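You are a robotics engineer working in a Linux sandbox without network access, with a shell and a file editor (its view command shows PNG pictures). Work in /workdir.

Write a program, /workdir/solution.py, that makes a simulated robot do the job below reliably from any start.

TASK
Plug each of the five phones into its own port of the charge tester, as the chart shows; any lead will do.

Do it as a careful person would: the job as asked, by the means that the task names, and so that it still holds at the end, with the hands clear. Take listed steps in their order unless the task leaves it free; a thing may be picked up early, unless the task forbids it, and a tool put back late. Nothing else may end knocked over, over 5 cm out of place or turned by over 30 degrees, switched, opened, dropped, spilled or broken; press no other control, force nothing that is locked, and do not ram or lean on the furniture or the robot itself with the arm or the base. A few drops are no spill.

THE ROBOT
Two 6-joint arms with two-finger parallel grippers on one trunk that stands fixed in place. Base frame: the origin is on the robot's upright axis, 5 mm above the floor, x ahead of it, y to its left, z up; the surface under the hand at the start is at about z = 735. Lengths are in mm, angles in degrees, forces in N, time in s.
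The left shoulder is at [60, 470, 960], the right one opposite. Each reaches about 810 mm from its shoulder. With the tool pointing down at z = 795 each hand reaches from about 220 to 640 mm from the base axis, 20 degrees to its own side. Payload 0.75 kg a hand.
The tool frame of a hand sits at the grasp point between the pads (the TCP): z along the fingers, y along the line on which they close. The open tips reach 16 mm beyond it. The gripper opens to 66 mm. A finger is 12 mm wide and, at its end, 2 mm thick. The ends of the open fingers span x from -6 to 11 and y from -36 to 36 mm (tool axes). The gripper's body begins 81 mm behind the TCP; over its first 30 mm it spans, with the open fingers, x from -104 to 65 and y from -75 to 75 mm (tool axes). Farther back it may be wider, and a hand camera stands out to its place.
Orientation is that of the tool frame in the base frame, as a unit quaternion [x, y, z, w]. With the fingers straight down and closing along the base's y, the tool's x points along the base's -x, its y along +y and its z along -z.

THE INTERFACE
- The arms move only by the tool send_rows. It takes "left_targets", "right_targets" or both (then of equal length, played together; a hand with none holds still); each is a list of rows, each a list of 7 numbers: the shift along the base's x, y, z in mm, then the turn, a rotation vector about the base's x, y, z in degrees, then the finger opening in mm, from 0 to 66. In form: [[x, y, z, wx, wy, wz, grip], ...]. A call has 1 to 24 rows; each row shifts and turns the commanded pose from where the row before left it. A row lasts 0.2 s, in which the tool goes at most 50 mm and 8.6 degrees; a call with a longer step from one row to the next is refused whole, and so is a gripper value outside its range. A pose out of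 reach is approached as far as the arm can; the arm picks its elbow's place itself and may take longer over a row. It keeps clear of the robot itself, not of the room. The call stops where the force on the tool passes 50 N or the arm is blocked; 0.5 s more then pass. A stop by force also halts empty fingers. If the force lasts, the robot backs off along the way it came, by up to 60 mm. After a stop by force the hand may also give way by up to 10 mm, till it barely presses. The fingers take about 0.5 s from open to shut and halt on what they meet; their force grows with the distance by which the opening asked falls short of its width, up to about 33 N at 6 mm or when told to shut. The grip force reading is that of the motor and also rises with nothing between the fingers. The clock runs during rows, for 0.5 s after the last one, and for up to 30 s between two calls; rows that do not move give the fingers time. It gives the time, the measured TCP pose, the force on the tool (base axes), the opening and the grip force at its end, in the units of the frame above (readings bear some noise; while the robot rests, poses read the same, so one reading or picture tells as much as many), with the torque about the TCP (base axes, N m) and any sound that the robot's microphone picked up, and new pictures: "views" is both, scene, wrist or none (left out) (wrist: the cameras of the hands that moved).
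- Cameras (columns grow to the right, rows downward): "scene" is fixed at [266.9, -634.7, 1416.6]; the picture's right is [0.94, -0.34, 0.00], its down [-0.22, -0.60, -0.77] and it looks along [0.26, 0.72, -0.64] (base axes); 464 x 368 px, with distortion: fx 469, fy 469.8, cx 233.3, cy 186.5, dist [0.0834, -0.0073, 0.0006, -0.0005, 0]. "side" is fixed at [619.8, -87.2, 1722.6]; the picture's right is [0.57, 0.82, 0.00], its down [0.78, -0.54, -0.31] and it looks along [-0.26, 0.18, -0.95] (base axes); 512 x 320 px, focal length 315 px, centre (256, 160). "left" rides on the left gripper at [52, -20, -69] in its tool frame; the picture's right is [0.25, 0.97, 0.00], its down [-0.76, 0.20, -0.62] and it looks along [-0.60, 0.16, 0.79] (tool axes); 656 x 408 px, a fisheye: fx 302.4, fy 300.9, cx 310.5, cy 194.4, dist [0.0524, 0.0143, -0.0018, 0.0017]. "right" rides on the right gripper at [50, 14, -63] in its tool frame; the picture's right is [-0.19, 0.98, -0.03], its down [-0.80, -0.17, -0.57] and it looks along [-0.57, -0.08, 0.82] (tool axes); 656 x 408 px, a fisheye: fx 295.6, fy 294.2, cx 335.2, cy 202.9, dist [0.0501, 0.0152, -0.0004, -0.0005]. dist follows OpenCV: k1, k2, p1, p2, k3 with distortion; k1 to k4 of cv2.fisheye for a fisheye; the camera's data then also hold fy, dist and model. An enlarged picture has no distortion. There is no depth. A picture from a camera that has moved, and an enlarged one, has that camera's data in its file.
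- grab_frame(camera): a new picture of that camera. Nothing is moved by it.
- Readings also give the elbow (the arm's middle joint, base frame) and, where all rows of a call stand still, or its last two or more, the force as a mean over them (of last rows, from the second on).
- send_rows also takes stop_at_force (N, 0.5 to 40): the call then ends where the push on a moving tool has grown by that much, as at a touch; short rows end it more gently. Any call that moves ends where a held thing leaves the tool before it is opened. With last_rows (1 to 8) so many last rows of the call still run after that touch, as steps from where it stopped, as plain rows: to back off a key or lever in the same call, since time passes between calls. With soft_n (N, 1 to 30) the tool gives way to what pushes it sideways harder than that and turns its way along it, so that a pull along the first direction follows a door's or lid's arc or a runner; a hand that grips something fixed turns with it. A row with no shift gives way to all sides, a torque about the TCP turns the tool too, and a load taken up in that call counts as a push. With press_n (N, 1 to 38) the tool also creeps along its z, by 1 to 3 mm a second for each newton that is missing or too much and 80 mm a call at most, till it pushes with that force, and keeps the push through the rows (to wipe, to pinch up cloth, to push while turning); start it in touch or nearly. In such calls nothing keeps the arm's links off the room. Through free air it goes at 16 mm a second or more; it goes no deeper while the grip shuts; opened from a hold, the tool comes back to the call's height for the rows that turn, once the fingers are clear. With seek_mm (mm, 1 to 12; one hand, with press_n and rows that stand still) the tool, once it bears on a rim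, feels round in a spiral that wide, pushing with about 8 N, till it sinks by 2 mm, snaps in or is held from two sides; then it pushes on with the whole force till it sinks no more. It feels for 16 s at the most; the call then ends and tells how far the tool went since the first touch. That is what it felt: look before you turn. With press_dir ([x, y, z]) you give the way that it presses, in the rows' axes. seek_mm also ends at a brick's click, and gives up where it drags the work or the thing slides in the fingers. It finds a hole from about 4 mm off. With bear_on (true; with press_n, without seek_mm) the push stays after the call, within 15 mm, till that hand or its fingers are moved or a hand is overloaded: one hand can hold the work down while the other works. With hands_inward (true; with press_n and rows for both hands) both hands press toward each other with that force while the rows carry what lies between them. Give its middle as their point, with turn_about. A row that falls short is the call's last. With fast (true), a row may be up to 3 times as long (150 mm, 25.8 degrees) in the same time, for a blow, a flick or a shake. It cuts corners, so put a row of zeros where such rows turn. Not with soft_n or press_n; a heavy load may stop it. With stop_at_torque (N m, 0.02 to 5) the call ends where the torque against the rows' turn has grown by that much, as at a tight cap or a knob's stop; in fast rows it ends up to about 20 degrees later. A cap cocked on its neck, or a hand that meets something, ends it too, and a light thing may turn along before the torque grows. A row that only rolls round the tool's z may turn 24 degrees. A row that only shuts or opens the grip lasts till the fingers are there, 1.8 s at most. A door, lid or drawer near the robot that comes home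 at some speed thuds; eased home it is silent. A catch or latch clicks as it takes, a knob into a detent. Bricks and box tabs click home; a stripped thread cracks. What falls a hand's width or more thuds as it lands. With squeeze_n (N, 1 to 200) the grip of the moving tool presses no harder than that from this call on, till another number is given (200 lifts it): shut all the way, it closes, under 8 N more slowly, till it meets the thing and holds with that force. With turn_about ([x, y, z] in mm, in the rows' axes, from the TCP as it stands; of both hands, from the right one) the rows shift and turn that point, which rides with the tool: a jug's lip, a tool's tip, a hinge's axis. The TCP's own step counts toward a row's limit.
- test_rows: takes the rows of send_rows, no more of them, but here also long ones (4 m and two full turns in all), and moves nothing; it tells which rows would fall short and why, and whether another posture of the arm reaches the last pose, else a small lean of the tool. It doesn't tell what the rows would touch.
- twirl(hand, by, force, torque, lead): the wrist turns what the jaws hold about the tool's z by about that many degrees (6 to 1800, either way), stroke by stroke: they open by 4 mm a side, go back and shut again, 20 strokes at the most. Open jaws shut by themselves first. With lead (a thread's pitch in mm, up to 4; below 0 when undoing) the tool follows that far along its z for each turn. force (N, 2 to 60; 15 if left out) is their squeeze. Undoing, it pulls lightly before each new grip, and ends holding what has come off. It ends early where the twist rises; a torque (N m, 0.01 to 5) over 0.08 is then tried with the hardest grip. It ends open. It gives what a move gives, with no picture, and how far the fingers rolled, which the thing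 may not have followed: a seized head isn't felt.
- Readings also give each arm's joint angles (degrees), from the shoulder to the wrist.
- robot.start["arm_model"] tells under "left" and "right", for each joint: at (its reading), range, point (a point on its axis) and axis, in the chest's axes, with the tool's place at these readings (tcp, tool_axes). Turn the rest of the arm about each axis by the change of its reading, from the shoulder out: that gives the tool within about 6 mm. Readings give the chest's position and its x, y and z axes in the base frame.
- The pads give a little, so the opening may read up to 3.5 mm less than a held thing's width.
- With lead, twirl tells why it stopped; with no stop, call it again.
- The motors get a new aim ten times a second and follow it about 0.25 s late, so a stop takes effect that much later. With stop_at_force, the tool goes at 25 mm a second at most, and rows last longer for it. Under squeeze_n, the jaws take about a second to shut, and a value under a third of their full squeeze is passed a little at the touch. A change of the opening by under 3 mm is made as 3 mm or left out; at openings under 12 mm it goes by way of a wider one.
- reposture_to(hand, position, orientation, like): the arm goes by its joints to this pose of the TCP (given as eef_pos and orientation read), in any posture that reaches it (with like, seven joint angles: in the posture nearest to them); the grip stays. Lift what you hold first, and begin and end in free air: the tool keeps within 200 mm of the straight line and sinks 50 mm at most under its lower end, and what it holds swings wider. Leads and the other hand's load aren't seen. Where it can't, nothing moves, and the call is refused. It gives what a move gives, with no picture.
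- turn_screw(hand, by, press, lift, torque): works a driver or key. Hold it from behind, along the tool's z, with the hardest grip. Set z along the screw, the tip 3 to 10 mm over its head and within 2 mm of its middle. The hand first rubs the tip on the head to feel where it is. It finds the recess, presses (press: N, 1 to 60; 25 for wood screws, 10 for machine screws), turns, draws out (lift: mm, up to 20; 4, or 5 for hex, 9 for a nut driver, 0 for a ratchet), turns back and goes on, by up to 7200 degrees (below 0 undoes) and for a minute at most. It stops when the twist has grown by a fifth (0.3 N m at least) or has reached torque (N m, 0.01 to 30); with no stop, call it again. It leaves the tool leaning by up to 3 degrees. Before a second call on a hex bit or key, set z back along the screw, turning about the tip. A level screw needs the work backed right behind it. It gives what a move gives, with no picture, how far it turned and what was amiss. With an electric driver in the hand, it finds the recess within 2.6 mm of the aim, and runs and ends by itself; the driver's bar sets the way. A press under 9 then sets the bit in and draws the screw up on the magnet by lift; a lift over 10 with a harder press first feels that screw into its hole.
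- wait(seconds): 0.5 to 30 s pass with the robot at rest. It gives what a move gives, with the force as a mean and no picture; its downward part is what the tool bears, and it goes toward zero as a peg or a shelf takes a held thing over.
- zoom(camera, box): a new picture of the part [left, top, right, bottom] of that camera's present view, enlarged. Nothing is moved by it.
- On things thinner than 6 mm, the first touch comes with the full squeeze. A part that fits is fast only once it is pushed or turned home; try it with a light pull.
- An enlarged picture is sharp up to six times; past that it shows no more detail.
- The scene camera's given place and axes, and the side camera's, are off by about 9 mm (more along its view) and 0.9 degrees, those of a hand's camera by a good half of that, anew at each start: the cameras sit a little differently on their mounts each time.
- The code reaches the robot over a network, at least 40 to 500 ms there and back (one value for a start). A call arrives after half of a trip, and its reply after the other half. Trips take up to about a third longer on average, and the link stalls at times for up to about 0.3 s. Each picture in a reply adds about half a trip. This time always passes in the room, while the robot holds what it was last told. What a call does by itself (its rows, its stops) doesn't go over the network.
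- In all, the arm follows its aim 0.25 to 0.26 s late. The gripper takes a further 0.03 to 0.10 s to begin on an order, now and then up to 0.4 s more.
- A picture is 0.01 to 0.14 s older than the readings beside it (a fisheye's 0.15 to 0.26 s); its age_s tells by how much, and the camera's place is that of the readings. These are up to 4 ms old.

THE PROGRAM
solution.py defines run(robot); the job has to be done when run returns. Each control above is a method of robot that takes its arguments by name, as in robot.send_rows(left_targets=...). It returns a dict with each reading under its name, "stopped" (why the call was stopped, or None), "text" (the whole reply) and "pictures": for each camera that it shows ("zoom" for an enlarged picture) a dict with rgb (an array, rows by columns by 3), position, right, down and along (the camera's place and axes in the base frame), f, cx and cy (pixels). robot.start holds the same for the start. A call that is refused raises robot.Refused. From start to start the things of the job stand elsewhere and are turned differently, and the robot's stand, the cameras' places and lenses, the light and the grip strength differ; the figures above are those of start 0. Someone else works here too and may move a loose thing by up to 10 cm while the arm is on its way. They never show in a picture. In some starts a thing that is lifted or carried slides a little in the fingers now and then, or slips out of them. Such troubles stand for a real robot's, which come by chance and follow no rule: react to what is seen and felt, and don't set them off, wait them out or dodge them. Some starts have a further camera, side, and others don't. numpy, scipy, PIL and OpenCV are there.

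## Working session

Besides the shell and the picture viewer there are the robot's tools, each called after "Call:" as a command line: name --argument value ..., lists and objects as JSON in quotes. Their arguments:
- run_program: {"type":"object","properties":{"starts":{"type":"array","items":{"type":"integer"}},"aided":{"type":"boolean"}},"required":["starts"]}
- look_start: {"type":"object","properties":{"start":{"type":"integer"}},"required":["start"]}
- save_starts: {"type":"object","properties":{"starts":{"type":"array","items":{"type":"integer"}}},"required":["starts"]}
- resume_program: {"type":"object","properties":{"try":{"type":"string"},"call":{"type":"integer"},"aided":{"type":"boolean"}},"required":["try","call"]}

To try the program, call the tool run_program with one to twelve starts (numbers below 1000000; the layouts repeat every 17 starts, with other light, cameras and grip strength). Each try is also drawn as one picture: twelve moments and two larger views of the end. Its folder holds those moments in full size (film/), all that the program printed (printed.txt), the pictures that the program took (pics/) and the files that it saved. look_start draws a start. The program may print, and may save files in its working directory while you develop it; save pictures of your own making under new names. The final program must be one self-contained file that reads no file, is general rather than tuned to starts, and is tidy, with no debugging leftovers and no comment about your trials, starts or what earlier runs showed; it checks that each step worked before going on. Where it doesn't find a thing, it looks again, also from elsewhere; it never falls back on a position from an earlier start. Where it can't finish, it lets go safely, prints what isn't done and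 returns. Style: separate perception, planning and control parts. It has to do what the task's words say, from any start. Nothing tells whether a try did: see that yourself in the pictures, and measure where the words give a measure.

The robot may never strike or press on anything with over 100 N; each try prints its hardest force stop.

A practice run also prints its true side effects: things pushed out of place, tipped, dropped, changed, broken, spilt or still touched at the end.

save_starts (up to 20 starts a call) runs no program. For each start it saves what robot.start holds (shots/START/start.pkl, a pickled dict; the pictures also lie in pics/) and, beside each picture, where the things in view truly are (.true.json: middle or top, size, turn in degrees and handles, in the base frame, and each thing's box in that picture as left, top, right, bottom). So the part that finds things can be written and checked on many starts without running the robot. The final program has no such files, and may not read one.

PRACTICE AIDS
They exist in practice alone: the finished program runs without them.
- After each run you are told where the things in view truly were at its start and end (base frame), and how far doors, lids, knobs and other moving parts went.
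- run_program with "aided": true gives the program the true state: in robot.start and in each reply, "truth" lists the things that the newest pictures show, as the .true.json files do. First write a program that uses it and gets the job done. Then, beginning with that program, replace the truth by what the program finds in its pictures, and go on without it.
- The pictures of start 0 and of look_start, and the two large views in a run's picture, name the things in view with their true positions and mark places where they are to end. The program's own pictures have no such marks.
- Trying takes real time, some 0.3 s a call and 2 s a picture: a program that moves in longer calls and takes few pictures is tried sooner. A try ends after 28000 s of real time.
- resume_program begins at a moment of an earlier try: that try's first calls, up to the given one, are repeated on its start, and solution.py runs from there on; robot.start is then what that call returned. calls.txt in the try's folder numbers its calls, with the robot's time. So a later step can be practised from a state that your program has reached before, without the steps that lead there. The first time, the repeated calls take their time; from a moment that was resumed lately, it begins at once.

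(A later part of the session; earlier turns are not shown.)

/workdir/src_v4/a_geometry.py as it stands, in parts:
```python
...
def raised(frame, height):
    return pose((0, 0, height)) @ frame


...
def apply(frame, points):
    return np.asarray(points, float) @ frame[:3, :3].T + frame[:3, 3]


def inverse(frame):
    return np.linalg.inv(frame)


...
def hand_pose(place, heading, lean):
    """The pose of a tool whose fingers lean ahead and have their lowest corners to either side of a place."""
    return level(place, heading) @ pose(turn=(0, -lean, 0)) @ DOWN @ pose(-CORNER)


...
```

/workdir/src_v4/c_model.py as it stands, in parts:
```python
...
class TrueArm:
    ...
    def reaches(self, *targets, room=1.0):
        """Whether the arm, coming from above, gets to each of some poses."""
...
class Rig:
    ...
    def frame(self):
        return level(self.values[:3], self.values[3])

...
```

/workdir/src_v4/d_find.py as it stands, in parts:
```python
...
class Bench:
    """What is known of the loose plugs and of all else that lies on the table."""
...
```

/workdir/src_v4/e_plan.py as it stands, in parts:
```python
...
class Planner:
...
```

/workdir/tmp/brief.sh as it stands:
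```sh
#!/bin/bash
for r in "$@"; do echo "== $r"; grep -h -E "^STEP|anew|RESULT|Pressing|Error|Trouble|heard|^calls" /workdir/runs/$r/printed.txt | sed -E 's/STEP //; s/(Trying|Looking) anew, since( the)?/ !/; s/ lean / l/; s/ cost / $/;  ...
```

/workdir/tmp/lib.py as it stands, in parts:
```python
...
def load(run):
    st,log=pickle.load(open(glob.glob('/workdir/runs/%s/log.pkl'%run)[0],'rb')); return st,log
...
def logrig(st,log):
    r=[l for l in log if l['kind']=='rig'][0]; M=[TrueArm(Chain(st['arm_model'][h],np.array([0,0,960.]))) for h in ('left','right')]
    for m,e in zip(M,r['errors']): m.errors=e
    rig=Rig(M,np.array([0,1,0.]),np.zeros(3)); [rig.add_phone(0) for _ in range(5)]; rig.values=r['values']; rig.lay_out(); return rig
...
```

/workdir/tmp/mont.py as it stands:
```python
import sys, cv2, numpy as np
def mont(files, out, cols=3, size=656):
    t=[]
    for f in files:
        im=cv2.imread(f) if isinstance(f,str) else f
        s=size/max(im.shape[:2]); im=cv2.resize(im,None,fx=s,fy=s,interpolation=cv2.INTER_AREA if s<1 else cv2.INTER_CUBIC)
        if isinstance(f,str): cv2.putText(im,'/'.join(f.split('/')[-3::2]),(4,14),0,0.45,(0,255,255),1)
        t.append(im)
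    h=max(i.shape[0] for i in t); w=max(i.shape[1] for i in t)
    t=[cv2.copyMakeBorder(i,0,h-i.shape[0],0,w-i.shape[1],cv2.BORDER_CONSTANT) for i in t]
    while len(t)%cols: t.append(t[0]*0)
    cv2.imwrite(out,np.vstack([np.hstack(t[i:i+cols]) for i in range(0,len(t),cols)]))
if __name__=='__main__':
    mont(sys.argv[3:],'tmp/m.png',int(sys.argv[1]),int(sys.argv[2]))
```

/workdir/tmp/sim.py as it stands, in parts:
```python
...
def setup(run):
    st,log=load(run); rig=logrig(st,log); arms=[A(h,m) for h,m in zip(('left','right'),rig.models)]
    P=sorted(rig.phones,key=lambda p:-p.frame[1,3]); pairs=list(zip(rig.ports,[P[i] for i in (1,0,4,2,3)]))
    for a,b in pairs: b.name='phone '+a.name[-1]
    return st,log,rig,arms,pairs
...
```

View /workdir/tmp/m.png

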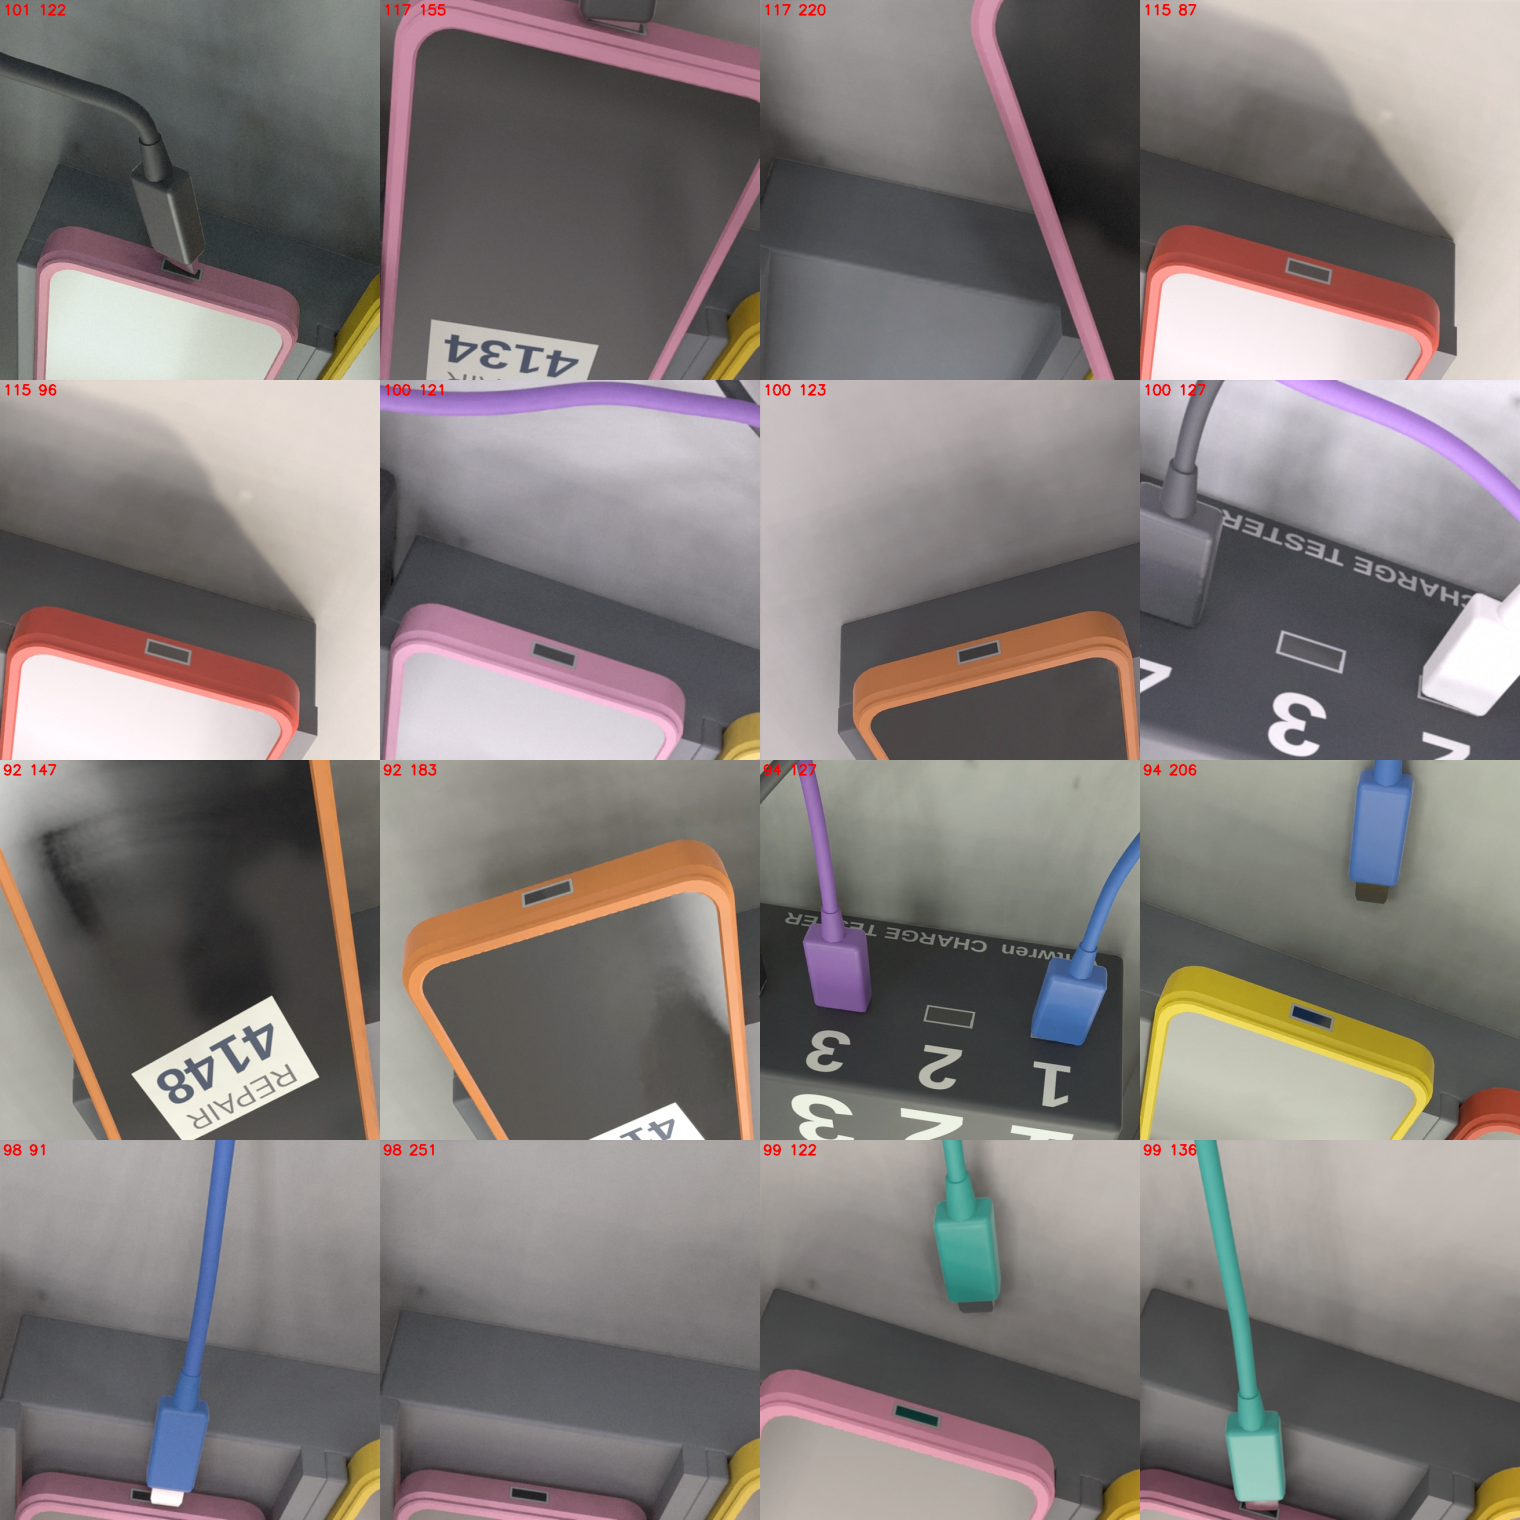

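```bash
cd /workdir/tmp && cat > t61.py <<'E'
# phone movements over time
from lib import *
for run in sys.argv[1:]:
  for f in sorted(glob.glob('/workdir/runs/%s/log.pkl'%run)):
    st,log=pickle.load(open(f,'rb')); rig=logrig(st,log); last={}; n=None; out=[]
    for l in log:
        if l['kind']=='step': n=l['n']
        if l['kind']=='view' and l['truth']:
            for t in l['truth']:
                if 'phone' in t['name'] and 'rack' not in t['name'] and 'socket' not in t['name']:
                    p=apply(inverse(rig.frame),t.get('centre',t.get('top'))); k=t['name'].split()[0]
                    if k not in last: last[k]=p
                    if np.linalg.norm(p-last[k])>5: out.append('s%s v%d %s %s'%(n,l['index'],k,(p-last[k]).round())); last[k]=p
    print(f.split('/')[3],'; '.join(out))
E
python3 t61.py '021_*' '020_*' | cut -c1-420; python3 - <<'E'
import pickle
st,log=pickle.load(open('/workdir/runs/021_start117/log.pkl','rb'))
for t in st['truth']: print({k:v for k,v in t.items() if k not in('box',)}) if ('phone' in t['name'] and ('pink' in t['name'] or 'rack' in t['name'])) or 'rack' in t['name'] or 'black' in t['name'] else None
E
```

```text
021_start101 sNone v3 cased [   1. -277.    0.]; sNone v5 cased [ -1. 277.   0.]; sNone v8 cased [   1. -277.    0.]; sNone v13 cased [  0. -79.   0.]; sNone v15 cased [ -1. 356.   0.]; sNone v17 cased [   1. -277.    0.]; sNone v18 cased [ -1. 277.   0.]; sNone v23 cased [-0. 79.  0.]; sNone v24 cased [-0. 79.  0.]; sNone v25 cased [   2. -513.    0.]; sNone v27 cased [-0. 79.  0.]; sNone v29 cased [ -1. 356.   0.];
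021_start104 sNone v5 cased [  -6. -274.    0.]; sNone v6 cased [  6. 274.   0.]; sNone v11 cased [ 2. 81.  0.]; sNone v12 cased [ 1. 82.  0.]; sNone v13 cased [ -10. -437.    0.]; sNone v15 cased [  6. 274.   0.]; sNone v17 cased [  -6. -274.    0.]; sNone v22 cased [ -1. -81.   0.]; sNone v24 cased [ 10. 436.   0.]; sNone v26 cased [ -2. -81.   0.]; sNone v28 cased [  4. 163.   0.]; sNone v30 cased [ -12. -518.    
021_start105 sNone v5 cased [   2. -277.    0.]; sNone v6 cased [ -2. 277.   0.]; sNone v7 cased [   2. -277.    0.]; sNone v8 cased [ -2. 277.   0.]; sNone v11 cased [-0. 79.  0.]; sNone v12 cased [-0. 79.  0.]; sNone v13 cased [   2. -435.    0.]; sNone v21 cased [  0. -79.   0.]; sNone v23 cased [ -2. 435.   0.]; sNone v25 cased [  0. -79.   0.]; sNone v27 cased [ -1. 158.   0.]; sNone v29 cased [   3. -514.    0.
021_start106 sNone v5 cased [  -1. -272.    0.]; sNone v6 cased [  1. 272.   0.]; sNone v11 cased [-1. 83.  0.]; sNone v12 cased [ 0. 82.  0.]; sNone v13 cased [  -1. -437.    0.]; sNone v15 cased [  1. 272.   0.]; sNone v16 cased [  -1. -272.    0.]; sNone v21 cased [  1. -82.   0.]; sNone v23 cased [  1. 354.   0.]; sNone v25 cased [-1. 83.  0.]; sNone v27 cased [ 0. 82.  0.]; sNone v29 cased [  -1. -437.    0.]; s
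021_start108 sNone v3 cased [  -2. -271.    0.]; sNone v5 cased [  2. 271.   0.]; sNone v6 cased [  -2. -271.    0.]; sNone v11 cased [ -1. -83.   0.]; sNone v13 cased [  4. 437.   0.]; sNone v15 cased [ -1. -83.   0.]; sNone v21 cased [ 1. 83.  0.]; sNone v22 cased [ 1. 82.  0.]; sNone v23 cased [  -4. -436.    0.]; sNone v25 cased [ -1. -83.   0.]; sNone v27 cased [  4. 437.   0.]; sNone v29 cased [ -1. -83.   0.];
021_start109 sNone v3 cased [  1. 274.   0.]; sNone v5 cased [  -1. -274.    0.]; sNone v6 cased [  1. 274.   0.]; sNone v11 cased [ 0. 81.  0.]; sNone v12 cased [ 0. 80.  0.]; sNone v13 cased [   0. -516.    0.]; sNone v15 cased [-1. 81.  0.]; sNone v21 cased [  1. -81.   0.]; sNone v23 cased [ -0. 436.   0.]; sNone v25 cased [ -0. -81.   0.]; sNone v27 cased [  0. 161.   0.]; sNone v29 cased [  -1. -435.    0.]; sN
021_start110 sNone v3 cased [  1. 275.   0.]; sNone v5 cased [  -1. -275.    0.]; sNone v6 cased [  1. 275.   0.]; sNone v11 cased [ 0. 81.  0.]; sNone v12 cased [ 0. 81.  0.]; sNone v13 cased [  -2. -517.    0.]; sNone v15 cased [ 0. 81.  0.]; sNone v21 cased [ -0. -81.   0.]; sNone v23 cased [  2. 436.   0.]; sNone v25 cased [ -0. -81.   0.]; sNone v27 cased [  1. 162.   0.]; sNone v29 cased [  -2. -436.    0.]; sN
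021_start111 sNone v3 cased [   0. -275.    0.]; sNone v11 cased [  0. -80.   0.]; sNone v13 cased [ -1. 355.   0.]; sNone v21 cased [ 1. 80.  0.]; sNone v22 cased [-0. 80.  0.]; sNone v23 cased [   0. -516.    0.]; sNone v25 cased [-0. 80.  0.]; sNone v27 cased [  0. 355.   0.]; sNone v29 cased [ -1. -80.   0.]; sNone v31 cased [  1. 161.   0.]; sNone v33 cased [  -1. -161.    0.]; sNone v34 cased [   1. -355.    0.
021_start112 sNone v3 cased [ -1. -80.   0.]; sNone v6 cased [   0. -276.    0.]; sNone v11 cased [  0. -80.   0.]; sNone v16 cased [ -0. 355.   0.]; sNone v21 cased [ 1. 80.  0.]; sNone v22 cased [-0. 81.  0.]; sNone v23 cased [  -0. -436.    0.]; sNone v25 cased [  0. -80.   0.]; sNone v27 cased [  0. 435.   0.]; sNone v29 cased [ -1. -80.   0.]; sNone v31 cased [  0. 160.   0.]; sNone v33 cased [  -0. -516.    0.]
021_start115 sNone v3 cased [ -0. 278.   0.]; sNone v5 cased [   0. -278.    0.]; sNone v6 cased [ -0. 278.   0.]; sNone v11 cased [-1. 79.  0.]; sNone v12 cased [-0. 78.  0.]; sNone v13 cased [   2. -514.    0.]; sNone v15 cased [-0. 79.  0.]; sNone v21 cased [  0. -79.   0.]; sNone v23 cased [ -2. 436.   0.]; sNone v25 cased [  1. -79.   0.]; sNone v27 cased [ -2. 157.   0.]; sNone v29 cased [   2. -435.    0.]; sN
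021_start116 sNone v3 cased [   0. -273.    0.]; sNone v11 cased [ -0. -82.   0.]; sNone v13 cased [ -0. 355.   0.]; sNone v21 cased [-1. 81.  0.]; sNone v22 cased [ 0. 82.  0.]; sNone v23 cased [   1. -436.    0.]; sNone v25 cased [ -0. -82.   0.]; sNone v27 cased [ -1. 436.   0.]; sNone v29 cased [  1. -81.   0.]; sNone v31 cased [ -1. 164.   0.]; sNone v33 cased [   1. -164.    0.]; sNone v34 cased [   0. -355.   
021_start117 sNone v3 cased [  0. 270.   0.]; sNone v5 cased [  -0. -270.    0.]; sNone v6 cased [  0. 270.   0.]; sNone v11 cased [-1. 83.  0.]; sNone v12 cased [-1. 84.  0.]; sNone v13 cased [   1. -521.    0.]; sNone v15 cased [-1. 83.  0.]; sNone v22 cased [  1. -83.   0.]; sNone v24 cased [ -0. 354.   0.]; sNone v26 cased [-1. 83.  0.]; sNone v28 cased [-1. 84.  0.]; sNone v30 cased [   1. -438.    0.]; sNone v3
020_start100 sNone v3 cased [ -1. 270.   0.]; sNone v5 cased [   1. -270.    0.]; sNone v6 cased [ -1. 270.   0.]; sNone v11 cased [ 0. 83.  0.]; sNone v12 cased [-1. 84.  0.]; sNone v13 cased [   1. -521.    0.]; sNone v15 cased [-1. 83.  0.]; sNone v21 cased [  1. -83.   0.]; sNone v23 cased [ -1. 437.   0.]; sNone v25 cased [ -0. -83.   0.]; sNone v27 cased [ -0. 167.   0.]; sNone v29 cased [   1. -438.    0.]; sN
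020_start85 sNone v11 cased [ 1. 81.  0.]; sNone v12 cased [ 0. 81.  0.]; sNone v13 cased [  -3. -436.    0.]; sNone v15 cased [  2. 275.   0.]; sNone v16 cased [  -2. -275.    0.]; sNone v21 cased [ -0. -81.   0.]; sNone v23 cased [  3. 436.   0.]; sNone v25 cased [ -1. -81.   0.]; sNone v27 cased [  2. 161.   0.]; sNone v29 cased [  -4. -517.    0.]; sNone v31 cased [ 0. 81.  0.]; sNone v33 cased [  2. 275.   0.]; 
020_start86 sNone v3 cased [   1. -274.    0.]; sNone v5 cased [ -1. 274.   0.]; sNone v6 cased [   1. -274.    0.]; sNone v11 cased [  1. -81.   0.]; sNone v13 cased [ -1. 436.   0.]; sNone v15 cased [ -0. -81.   0.]; sNone v21 cased [ 0. 81.  0.]; sNone v22 cased [-1. 81.  0.]; sNone v23 cased [   2. -517.    0.]; sNone v25 cased [-1. 81.  0.]; sNone v27 cased [ -0. 355.   0.]; sNone v29 cased [ -0. -81.   0.]; sNo
020_start88 sNone v3 cased [   2. -277.    0.]; sNone v11 cased [  0. -79.   0.]; sNone v13 cased [ -2. 356.   0.]; sNone v15 cased [   2. -277.    0.]; sNone v16 cased [ -2. 277.   0.]; sNone v21 cased [-0. 79.  0.]; sNone v22 cased [-0. 79.  0.]; sNone v23 cased [   3. -514.    0.]; sNone v25 cased [-0. 79.  0.]; sNone v27 cased [ -2. 356.   0.]; sNone v29 cased [  0. -79.   0.]; sNone v31 cased [ -1. 158.   0.]; s
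020_start90 sNone v3 cased [   1. -275.    0.]; sNone v11 cased [ -0. -81.   0.]; sNone v15 cased [ 0. 81.  0.]; sNone v16 cased [ -1. 275.   0.]; sNone v21 cased [-1. 80.  0.]; sNone v22 cased [ 0. 80.  0.]; sNone v23 cased [   1. -516.    0.]; sNone v25 cased [ 0. 81.  0.]; sNone v27 cased [ -1. 356.   0.]; sNone v29 cased [  1. -80.   0.]; sNone v31 cased [ -0. 160.   0.]; sNone v34 cased [   1. -516.    0.]; sNon
020_start92 sNone v3 cased [  0. 274.   0.]; sNone v5 cased [  -0. -274.    0.]; sNone v6 cased [  0. 274.   0.]; sNone v11 cased [ 0. 81.  0.]; sNone v12 cased [ 0. 80.  0.]; sNone v13 cased [   0. -516.    0.]; sNone v15 cased [-1. 81.  0.]; sNone v21 cased [  1. -81.   0.]; sNone v23 cased [ -0. 436.   0.]; sNone v25 cased [ -0. -81.   0.]; sNone v27 cased [  0. 161.   0.]; sNone v29 cased [  -1. -435.    0.]; sNo
020_start94 sNone v3 cased [   0. -275.    0.]; sNone v11 cased [  0. -80.   0.]; sNone v13 cased [ -1. 355.   0.]; sNone v21 cased [ 1. 80.  0.]; sNone v22 cased [-0. 80.  0.]; sNone v23 cased [   0. -516.    0.]; sNone v25 cased [-0. 80.  0.]; sNone v27 cased [  0. 355.   0.]; sNone v29 cased [ -1. -80.   0.]; sNone v31 cased [  1. 161.   0.]; sNone v33 cased [  -1. -161.    0.]; sNone v34 cased [   1. -355.    0.]
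020_start95 sNone v3 cased [ -1. -80.   0.]; sNone v5 cased [   0. -276.    0.]; sNone v7 cased [ -0. 276.   0.]; sNone v8 cased [   0. -276.    0.]; sNone v13 cased [  0. -80.   0.]; sNone v18 cased [ -0. 355.   0.]; sNone v23 cased [ 1. 80.  0.]; sNone v24 cased [-0. 81.  0.]; sNone v25 cased [  -0. -516.    0.]; sNone v27 cased [-0. 80.  0.]; sNone v29 cased [  1. 356.   0.]; sNone v31 cased [ -1. -80.   0.]; sNon
020_start96 sNone v3 cased [ -0. -81.   0.]; sNone v5 cased [  -2. -276.    0.]; sNone v11 cased [ -2. -80.   0.]; sNone v15 cased [  4. 355.   0.]; sNone v22 cased [ 0. 81.  0.]; sNone v23 cased [ 2. 80.  0.]; sNone v24 cased [  -6. -516.    0.]; sNone v26 cased [ 2. 80.  0.]; sNone v28 cased [  2. 356.   0.]; sNone v31 cased [ -0. -81.   0.]; sNone v32 cased [  2. 160.   0.]; sNone v34 cased [  -2. -160.    0.]; sN
020_start97 sNone v3 cased [ -0. -84.   0.]; sNone v5 cased [  -1. -270.    0.]; sNone v13 cased [ -0. -83.   0.]; sNone v15 cased [  1. 438.   0.]; sNone v17 cased [ -0. -84.   0.]; sNone v23 cased [ 0. 84.  0.]; sNone v24 cased [ 0. 83.  0.]; sNone v25 cased [  -2. -521.    0.]; sNone v27 cased [ 0. 83.  0.]; sNone v29 cased [  1. 354.   0.]; sNone v31 cased [ -0. -84.   0.]; sNone v33 cased [  0. 167.   0.]; sNone
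020_start98 sNone v3 cased [ -0. 278.   0.]; sNone v5 cased [   0. -278.    0.]; sNone v6 cased [ -0. 278.   0.]; sNone v7 cased [   0. -278.    0.]; sNone v8 cased [ -0. 278.   0.]; sNone v11 cased [-1. 79.  0.]; sNone v12 cased [-0. 78.  0.]; sNone v13 cased [   2. -514.    0.]; sNone v15 cased [-0. 79.  0.]; sNone v21 cased [  0. -79.   0.]; sNone v23 cased [ -2. 436.   0.]; sNone v25 cased [  1. -79.   0.]; sNone
020_start99 sNone v3 cased [   0. -273.    0.]; sNone v11 cased [ -0. -82.   0.]; sNone v13 cased [  0. 355.   0.]; sNone v21 cased [-1. 81.  0.]; sNone v22 cased [ 0. 82.  0.]; sNone v23 cased [   1. -436.    0.]; sNone v25 cased [ -0. -82.   0.]; sNone v27 cased [ -1. 436.   0.]; sNone v29 cased [  1. -81.   0.]; sNone v31 cased [ -0. 164.   0.]; sNone v33 cased [   0. -164.    0.]; sNone v34 cased [  -0. -355.    
{'name': 'black charging lead', 'centre': [346.0, 118.0, 734.0], 'corners': [[454.0, 131.0, 734.0], [444.0, 154.0, 735.0], [254.0, 117.0, 736.0], [255.0, 91.0, 739.0]], 'top_z': 739.0}
```

```bash
cd /workdir/tmp && sed -i "s/k=t\['name'\].split()\[0\]/k=int(np.argmin(abs(np.array([218,298,-218,137,-137])-p[1])))+1/; s/'s%s v%d %s %s'/'s%s v%d ph%s %s'/" t61.py && python3 t61.py '021_*' '020_*' | awk 'NF>1' | cut -c1-300
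```

```text
021_start101 s14 v123 ph1 [-21.  -0.   0.]; s14 v124 ph1 [21.  0.  0.]; s14 v139 ph3 [-104. -271.  -22.]; s14 v140 ph3 [104. 271.  22.]; s14 v163 ph3 [-104. -271.  -22.]; s14 v164 ph3 [104. 271.  22.]; s14 v187 ph3 [-104. -271.  -22.]; s14 v188 ph3 [104. 271.  22.]
021_start104 sNone v34 ph3 [ -72. -233.  -24.]; sNone v35 ph3 [ 72. 233.  24.]
021_start105 s16 v102 ph1 [-30.  -0.   0.]; s17 v118 ph1 [30.  0.  0.]
021_start110 sNone v22 ph3 [ -90. -209.  -25.]; sNone v31 ph3 [ 90. 209.  25.]
021_start111 s0 v46 ph3 [-131. -297.  -22.]; s2 v54 ph3 [131. 297.  22.]
021_start116 s2 v61 ph3 [ -60. -211.  -24.]; s10 v107 ph3 [ 61. 211.  24.]; s18 v136 ph3 [ -61. -211.  -24.]; s18 v137 ph3 [ 61. 211.  24.]; s21 v166 ph3 [ -61. -211.  -24.]; s23 v172 ph3 [ 61. 211.  24.]; s23 v179 ph3 [ -61. -211.  -24.]; s23 v180 ph3 [ 61. 211.  24.]; s25 v188 ph1 [-9.  0.  0.]
021_start117 s20 v141 ph4 [-54.  -1.   0.]; s39 v212 ph4 [-9.  0. -1.]; s42 v219 ph4 [40. -9. 11.]; s42 v220 ph1 [-94. -21.   7.]
020_start100 s12 v118 ph3 [ -78. -279.  -26.]; s13 v123 ph3 [ 78. 279.  26.]
020_start85 s11 v106 ph4 [-13.  -0.   0.]; s11 v109 ph4 [-5. -0.  0.]; s11 v110 ph4 [15.  1.  0.]
020_start86 sNone v12 ph3 [ -61. -207.  -23.]; sNone v23 ph3 [ 61. 207.  23.]; s9 v86 ph1 [-12.   0.   0.]; s9 v87 ph1 [-7.  6. 22.]; s9 v88 ph1 [  5.  -6. -22.]; s9 v90 ph1 [13. -0.  0.]
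020_start88 s9 v91 ph3 [ -89. -295.  -23.]; s9 v96 ph3 [ 89. 296.  23.]; s10 v122 ph3 [ -89. -296.  -23.]; s10 v126 ph3 [ 89. 296.  23.]; s10 v146 ph3 [ -89. -296.  -23.]; s10 v151 ph3 [ 89. 296.  23.]
020_start90 sNone v13 ph3 [ -96. -267.  -23.]; sNone v23 ph3 [ 96. 267.  23.]; sNone v33 ph3 [ -96. -267.  -23.]; sNone v34 ph3 [ 96. 267.  23.]; s4 v63 ph3 [ -96. -267.  -23.]; s13 v113 ph3 [ 96. 267.  23.]
020_start92 s0 v44 ph3 [-12.   0.   0.]; s0 v46 ph3 [ 9. -0.  0.]; s1 v54 ph5 [-14.  -0.   0.]; s1 v55 ph5 [-7.  0.  0.]; s1 v56 ph5 [-4. -1.  8.]; s1 v57 ph5 [ 1.  1. -8.]; s1 v58 ph5 [-3. -1. 12.]; s1 v59 ph5 [  2.   1. -12.]; s2 v64 ph5 [-5. -1. 12.]; s2 v65 ph5 [  3.  -0. -12.]; s2 v66 ph5 [-5. 
020_start94 s1 v52 ph3 [-130. -297.  -22.]; s5 v74 ph1 [-10.   0.   0.]; s5 v75 ph1 [10. -0.  0.]; s5 v76 ph3 [130. 297.  22.]; s7 v93 ph4 [-14.  -0.   1.]; s7 v94 ph4 [-7.  0. -1.]; s7 v95 ph4 [14.  0.  0.]; s7 v96 ph4 [ 7. -0.  0.]; s11 v117 ph3 [-130. -297.  -22.]; s11 v118 ph3 [130. 297.  22.]; 
020_start95 s4 v65 ph4 [-9.  0.  0.]; s4 v67 ph4 [ 8. -0.  0.]; s13 v131 ph3 [ -55. -226.  -22.]; s13 v132 ph3 [ 55. 226.  22.]; s14 v161 ph3 [ -55. -226.  -22.]; s14 v162 ph3 [ 55. 226.  22.]; s14 v187 ph3 [ -55. -226.  -22.]; s14 v188 ph3 [ 55. 226.  22.]
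020_start98 s1 v55 ph3 [-12.   1.   0.]; s1 v57 ph3 [13.  0.  0.]; s8 v86 ph4 [-15.  -0.   1.]; s8 v88 ph4 [23. -0.  9.]; s8 v90 ph4 [21. -0.  2.]; s11 v119 ph3 [ -56. -221.  -23.]; s11 v120 ph3 [ 56. 221.  23.]; s37 v260 ph3 [ -56. -221.  -23.]; s37 v261 ph3 [ 55. 221.  23.]; s37 v284 ph3 [ -55. -2
020_start99 s14 v115 ph4 [-14.   0.   1.]; s14 v116 ph4 [-9.  0. -1.]; s14 v117 ph4 [24. -0. 10.]; s14 v118 ph4 [-8.  0. -1.]; s14 v120 ph4 [ 6. -0.  1.]; s15 v128 ph4 [ 5. -0.  0.]; s15 v131 ph4 [20.  0.  3.]; s15 v133 ph4 [13.  0.  1.]; s15 v135 ph4 [7. 1. 2.]; s15 v141 ph3 [ -60. -211.  -24.]; s1
```

```bash
cd /workdir/tmp && cat steps.py | head -40; python3 steps.py 021_start117 2 1.3 9 14 15 20; sed -n '/^STEP 20 /,/^STEP 21/p' ../runs/021_start117/printed.txt | cut -c1-160
```

```text
# steps.py RUN cols k [step numbers] -> bench maps
from sim import *
def benchof(l,rig):
    b=Bench(rig); b.marks=l['marks'].astype(float); b.hanging={rig.sockets[i]:c for i,c in l['hanging'].items()}
    for s,c in zip(rig.sockets,l['leads']): s.lead=c
    b.candidates=[Plug(WIDE if p['k']=='wide' else SLIM,p['colour'],p['frame'],p['scale'],p['merit'],p['cord'],p['marks'].astype(float),rig.table) for p in l['plugs']]; return b
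if __name__=='__main__':
    st,log,rig,arms,pairs=setup(sys.argv[1]); sel=list(map(int,sys.argv[4:])); k=float(sys.argv[3]); ims=[]
    for l in log:
        if l['kind']=='step' and (not sel or l['n'] in sel):
            im=picture(benchof(l,rig),None,k); P=apply(inverse(rig.frame),np.array(l['arrow'])); px=(np.c_[400-P[:,1],20-P[:,0]]*k).astype(int).tolist()
            cv2.arrowedLine(im,tuple(px[0]),tuple(px[1]),(0,0,255),1); cv2.putText(im,str(l['n']),(3,im.shape[0]-5),0,.6,(0,0,255),2); ims.append(im)
    tile(ims,int(sys.argv[2]))
STEP 20 c650 v141 green wide 0.50! (-73,-45,-54) l cord@-135 lean 0 [16.  5.] cost 16.9 -> REST(-132,-2,-42)
   landed 3.7 miss [0.3 0.4] plug z 8.5
   width 2.5 excess -0.05
  top 141 gre-w:0.55
STEP 21 c661 v142 green wide 0.55 (-119,-20,-67) l body@0 lean 40 [12. 11.] cost 16.4 -> port 5
```

View /workdir/tmp/m.png

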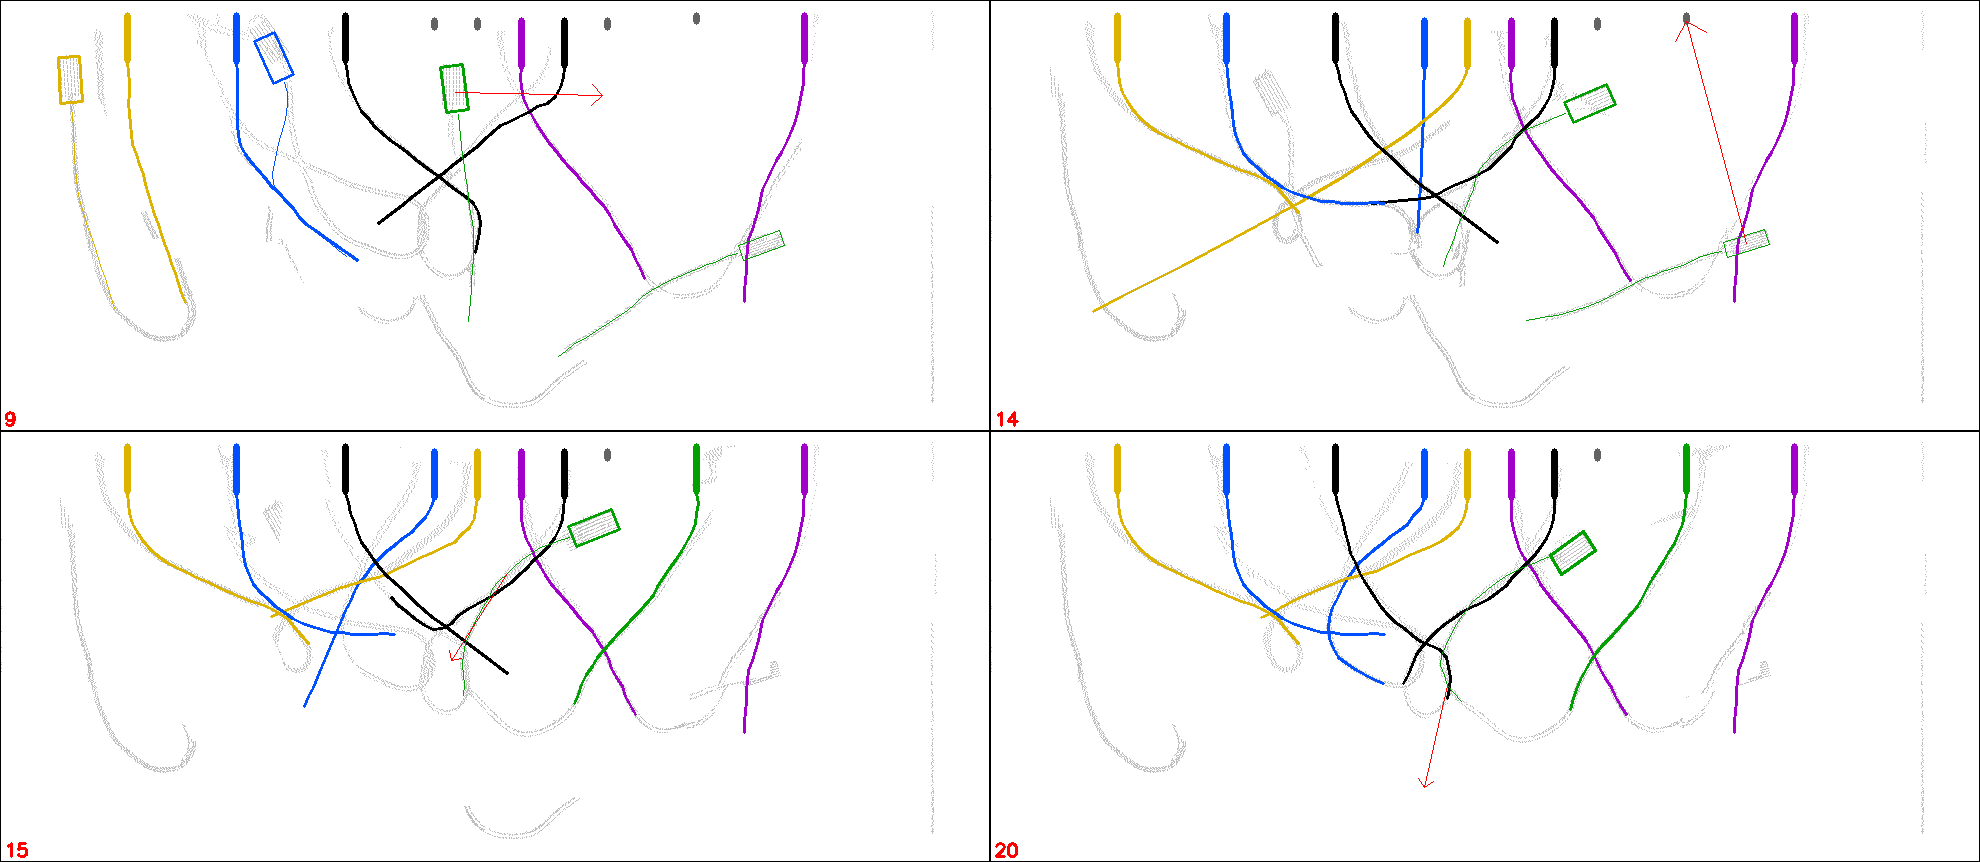

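```bash
cd /workdir/tmp && cat sim.py | head -30; cat why.py; W=80 ./brief.sh 021_start116 | head -24; cat > t62.py <<'E'
from sim import *
seen=set()
for f in sorted(glob.glob('/workdir/runs/02[01]_*'))+sorted(glob.glob('/workdir/runs/019_*')):
    run=f.split('/')[-1]; L=int(run.split('start')[1])%17
    if L in seen: continue
    seen.add(L); st,log,rig,arms,pairs=setup(run); P=Planner(arms,rig,Bench(rig),pairs)
    def s(k): return ''.join('%s%d'%(a.name[0],min(l for b,l in P.servers[k] if b is a)) for a in arms if any(b is a for b,_ in P.servers[k]))
    print(L,rig.values[[0,1,3]].round(),' '.join(s(k) for k in sorted(rig.sockets,key=lambda k:-k.frame[1,3])))
E
python3 t62.py | sort -n
```

```text
# offline planner check: sim.py RUN lastview  -> replays top views up to lastview, prints the plan under an ideal world
from lib import *
class A:
    def __init__(s,h,m): s.name=h; s.side=1 if h=='left' else -1; s.model=m; s.chain=m.chain
def setup(run):
    st,log=load(run); rig=logrig(st,log); arms=[A(h,m) for h,m in zip(('left','right'),rig.models)]
    P=sorted(rig.phones,key=lambda p:-p.frame[1,3]); pairs=list(zip(rig.ports,[P[i] for i in (1,0,4,2,3)]))
    for a,b in pairs: b.name='phone '+a.name[-1]
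    return st,log,rig,arms,pairs
def desc(s,rig):
    p=s.pinch; R=lambda F:'(%d,%d,%d)'%(*apply(inverse(rig.frame),F[:3,3])[:2],wrap(heading_of(F)-heading_of(rig.frame)))
    return '%-16s %s %s %s@%d lean %d gaps %s cost %.1f -> %s'%(str(p.plug)[:-5],R(p.plug.frame),s.arm.name[0],p.part,p.spot[0,3],p.lean,p.gaps.round(),s.cost,s.socket.name if s.rest is None else 'REST'+R(s.rest))
def picture(bench,step=None,k=1.3):
    rig=bench.rig; im=np.full((int(330*k),int(760*k),3),255,np.uint8)
    px=lambda P:(np.c_[400-apply(inverse(rig.frame),P)[:,1],20-apply(inverse(rig.frame),P)[:,0]]*k).astype(np.int32)
    for u in px(bench.marks): cv2.circle(im,tuple(u.tolist()),0,(190,190,190),-1)
    C=dict(white=(0,180,220),blue=(255,80,0),black=(0,0,0),green=(0,160,0),purple=(200,0,160))
    for s in rig.sockets:
        cv2.polylines(im,[px(apply(s.frame,[(5,0,0),(-30 if s.lead else 0,0,0)]))],False,C.get(s.lead,(99,99,99)),6)
        if s in bench.hanging: cv2.polylines(im,[px(bench.hanging[s])],False,C.get(s.lead,(0,0,255)),2)
    for p in bench.loose_plugs():
        cv2.polylines(im,[px(p.cord)],False,C.get(p.colour,(0,0,255)),1); cv2.polylines(im,[px(p.corners[[0,1,5,4]])],True,C.get(p.colour,(0,0,255)),1+(p.kind is WIDE))
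    if step:
        cv2.arrowedLine(im,*[tuple(u) for u in px(np.array([(step.pinch.plug.frame@step.pinch.spot)[:3,3],step.socket.frame[:3,3] if step.goal is None else apply(step.goal,CORNER)])).tolist()],(0,0,255),1)
    return im
def play(bench,pl,n=16,show=True):
    ims=[]; rig=bench.rig; out=[]
    for i in range(n):
        t=time.time(); s=pl.next_step(); ims.append(picture(bench,s,.7))
        if not s: break
from steps import *
def planner_at(run,n):
    st,log,rig,arms,pairs=setup(run); l=[l for l in log if l['kind']=='step' and l['n']==n][0]
    b=benchof(l,rig); pl=Planner(arms,rig,b,pairs)
    for s in rig.sockets:
        if s.lead: pl.bind(s.lead,s)
    return pl,b,rig,l
if __name__=='__main__':
  for n in sys.argv[2:]:
    pl,b,rig,l=planner_at(sys.argv[1],int(n)); w=pl.wishes(); c=Crossings(w,rig); print('step',n)
    for p,s in w.items():
        d=pl.plugging(p,s); print(' ',str(p),s.name,desc(d,rig) if d else None,'hind %.1f'%c.hindrances[c.plugs.index(p)])
  print({s.name:[a.name[0]+str(l) for a,l in v] for s,v in pl.servers.items()}, rig.values[:4])
== 021_start116
0 v41 blue-w.68 (-109,129,-33) l b l22 $-1.3>(-91,152,-16)
1 v45 purple-s.57 (-64,-186,31) r b l16 $0.3>ph3
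2 v53 white-s.69 (-16,221,-7) l b l22 $4.9>(-64,344,41)
3 v63 blue-s.61 (-130,126,0) l b l28 $0.9>ph1
 P ph 1 home.
4 v70 green-s.60 (-58,-106,-41) r b l34 $2.4>(-91,152,32)
5 v74 black-s.37 (-71,31,-14) r b l28 $1.9>ph5
6 v81 black-w.59 (-76,90,59) r b l28 $2.1>p5
7 v86 purple-w.63 (-81,-166,15) r b l28 $2.3>p3
8 v93 white-w.58 (-50,306,10) l b l42 $5.9>(-105,-87,-64)
9 v98 white-s.57 (-101,263,68) l b l28 $0.6>ph2
10 v104 green-s.54 (-113,96,73) l b l10 $2.9>(-105,152,55)
11 v115 blue-w.73 (-38,164,-41) l b l10 $1.2>(-64,320,24)
12 v119 green-s.55 (-113,151,75) l b l28 $0.6>ph4
13 v124 white-w.47 (-126,-28,-85) r body@0 l28 [16.  5.] $12.1>p2
 ! white wide plug does not lie as it seemed to.
 ! right arm did not get where it was sent.
15 v126 white-w.37 (-126,-28,-85) r body@0 l22 [16.  5.] $16.0>p2
 ! white wide plug does not lie as it seemed to.
16 v129 green-w.57 (-71,-136,-36) r cord@-113 l12 $17.9>(-108,-72,-50)
 ! right arm did not get where it was sent.
 ! right arm did not get where it was sent.
18 v132 green-w.55 (-111,-101,-76) r b l28 [ 6. 16.] $10.1>p4
0 [506.   8.   8.] l10 l10 l10 l10 l10r34 l28r22 r16 r10 r10 r10
1 [513. -67.   0.] l10 l10 l10 l28r22 l45r16 r10 r10 r10 r10 r10
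2 [498.  40.  -2.] l10 l10 l10 l10 l10 l10r45 l16r22 l28r10 r10 r10
3 [505.   8.  -0.] l10 l10 l10 l10 l10 l22r28 l34r16 r10 r10 r10
4 [493.  22.  -0.] l10 l10 l10 l10 l10 l10r28 l22r16 l40r10 r10 r10
5 [508. -43. -14.] l10 l10 l10 l16 l22r34 l34r16 l45r10 r10 r10 r10
6 [521. -44.   5.] l10 l10 l10 l22r34 l40r22 r10 r10 r10 r10 r10
7 [525. 109.   2.] l10 l10 l10 l10 l10 l10 l10 l16 r22 r10
8 [504. 130.   8.] l10 l10 l10 l10 l10 l10 l10 l10 l45r22 r10
9 [526. -64.  -4.] l10 l10 l10 l28r34 l45r22 r10 r10 r10 r10 r10
10 [ 501. -174.  -12.] l10 l22 l40r22 r10 r10 r10 r10 r10 r10 r10
11 [ 567. -190.  -11.] l28 l40 r45 r10 r10 r10 r10 r10 r10 r10
12 [ 532. -133.   -3.] l10 l10 l28r40 r10 r10 r10 r10 r10 r10 r10
13 [507. 101.   3.] l10 l10 l10 l10 l10 l10 l10 l16r34 r16 r10
14 [530. -75.  -6.] l10 l10 l16 l34r34 r16 r10 r10 r10 r10 r10
15 [533. 118.   3.] l10 l10 l10 l10 l10 l10 l10 l16 r28 r10
16 [483. -83. -15.] l10 l10 l10 l22r16 l28r10 l40r10 r10 r10 r10 r10
```

```bash
cd /workdir/tmp && sed -n '/^STEP 13 /,/^STEP 18/p' ../runs/021_start116/printed.txt | cut -c1-220; python3 steps.py 021_start116 2 1.2 0 4 8 13
```

```text
STEP 13 c523 v124 white wide 0.47 (-126,-28,-85) r body@0 lean 28 [16.  5.] cost 12.1 -> port 2
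   lying 124 q 0.26/7 None
   landed 50.6 miss [0.95 1.07] plug z 0.0
Trying anew, since the white wide plug does not lie as it seemed to.
   [call 526] ['right hand out of reach, approached as far as the arm can: row 6 (row 6: joint 2 at its end (1 is at the shoulder); short by 18.0 mm and 0.0 degrees)']
Looking anew, since the right arm did not get where it was sent.
  top 125 whi-w:0.45 gre-w:0.35
STEP 15 c532 v126 white wide 0.37 (-126,-28,-85) r body@0 lean 22 [16.  5.] cost 16.0 -> port 2
   lying 126 q 0.26/7 None
   landed 49.3 miss [-2.28  1.04] plug z 0.0
Trying anew, since the white wide plug does not lie as it seemed to.
  top 127 whi-w:0.45 gre-w:0.33
  top 128 gre-w:0.57 gre-w!:0.35
STEP 16 c542 v129 green wide 0.57 (-71,-136,-36) r cord@-113 lean 12 [16. 16.] cost 17.9 -> REST(-108,-72,-50)
   landed -1.2 miss [ 0.82 -0.47] plug z 0.0
   width 1.7 excess -0.85
Trying anew, since the right arm did not get where it was sent.
Looking anew, since the right arm did not get where it was sent.
  top 129 gre-w:0.61 gre-w!:0.45
  top 130 gre-w:0.61 gre-w!:0.40
  top 131 gre-w:0.55 gre-w!:0.38
STEP 18 c561 v132 green wide 0.55 (-111,-101,-76) r body@-3 lean 28 [ 6. 16.] cost 10.1 -> port 4
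```

View /workdir/tmp/m.png

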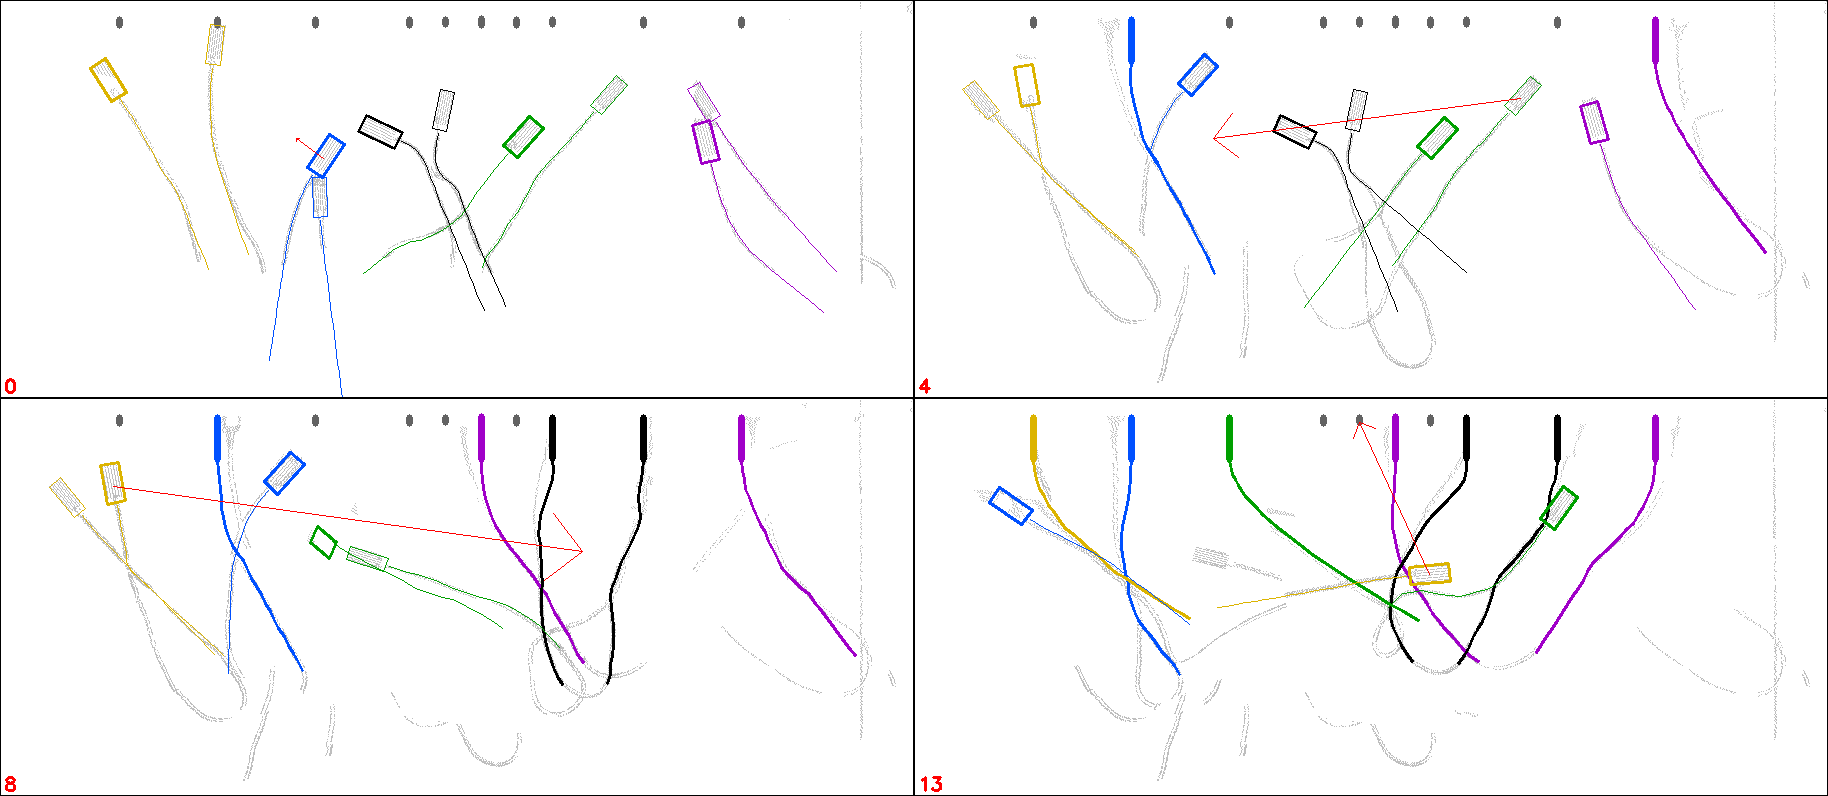

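```bash
cd /workdir/tmp && cat > t63.py <<'E'
from sim import *
for run in ('021_start116','021_start112','020_start96'):
    st,log,rig,arms,pairs=setup(run); print(run,rig.values[[0,1,3]].round(),arms[1].model.wrist.round())
    for x in (-70,-130):
      for a,H in ((arms[1],(-75,-50,-25,0,30)),(arms[0],(-60,))):
        out=[]
        for h in H:
            r=[]
            for lean in (16,0,-20,-35):
                ys=[y for y in range(-300,420,10) if (lambda T:a.model.reaches(raised(T,80),T))(rig.frame@hand_pose((x,y,-42),h,lean))]
                r.append((max(ys) if a.side<0 else min(ys)) if ys else None)
            out.append('h%d %s'%(h,r))
        print(' ',x,a.name,*out)
print(arms[1].chain.limits)
E
python3 t63.py
```

```text
021_start116 [531. -75.  -6.] [  -0.    0. -200.]
  -70 right h-75 [-20, 30, 80, 110] h-50 [10, 30, 40, 30] h-25 [30, 20, -10, -60] h0 [60, 20, -50, -130] h30 [80, 20, -80, -170]
  -70 left h-60 [50, 130, 250, 360]
  -130 right h-75 [20, 70, 130, 150] h-50 [40, 70, 90, 90] h-25 [70, 60, 40, 10] h0 [90, 60, 0, -60] h30 [110, 60, -30, -100]
  -130 left h-60 [-10, 70, 170, 260]
021_start112 [ 500. -174.  -12.] [  -0.   -0. -200.]
  -70 right h-75 [80, 130, 190, 220] h-50 [100, 130, 150, 150] h-25 [130, 130, 110, 70] h0 [150, 120, 60, 0] h30 [170, 120, 30, -40]
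  -70 left h-60 [140, 230, 370, None]
  -130 right h-75 [110, 160, 220, 250] h-50 [130, 160, 190, 200] h-25 [150, 160, 150, 130] h0 [180, 150, 110, 60] h30 [200, 150, 80, 10]
  -130 left h-60 [70, 150, 270, 360]
020_start96 [ 567. -190.  -11.] [  -0.   -0. -200.]
  -70 right h-75 [40, 90, 140, 160] h-50 [70, 80, 90, 80] h-25 [90, 80, 40, -20] h0 [120, 70, -10, -90] h30 [140, 70, -30, -130]
  -70 left h-60 [250, 370, None, None]
  -130 right h-75 [80, 130, 180, 210] h-50 [100, 130, 140, 140] h-25 [130, 120, 100, 60] h0 [150, 120, 60, -10] h30 [170, 120, 30, -50]
  -130 left h-60 [150, 240, 380, None]
[[-175.  175.]
 [-104.   70.]
 [   2.  178.]
 [-175.  175.]
 [-105.  126.]
 [-175.  175.]]
```

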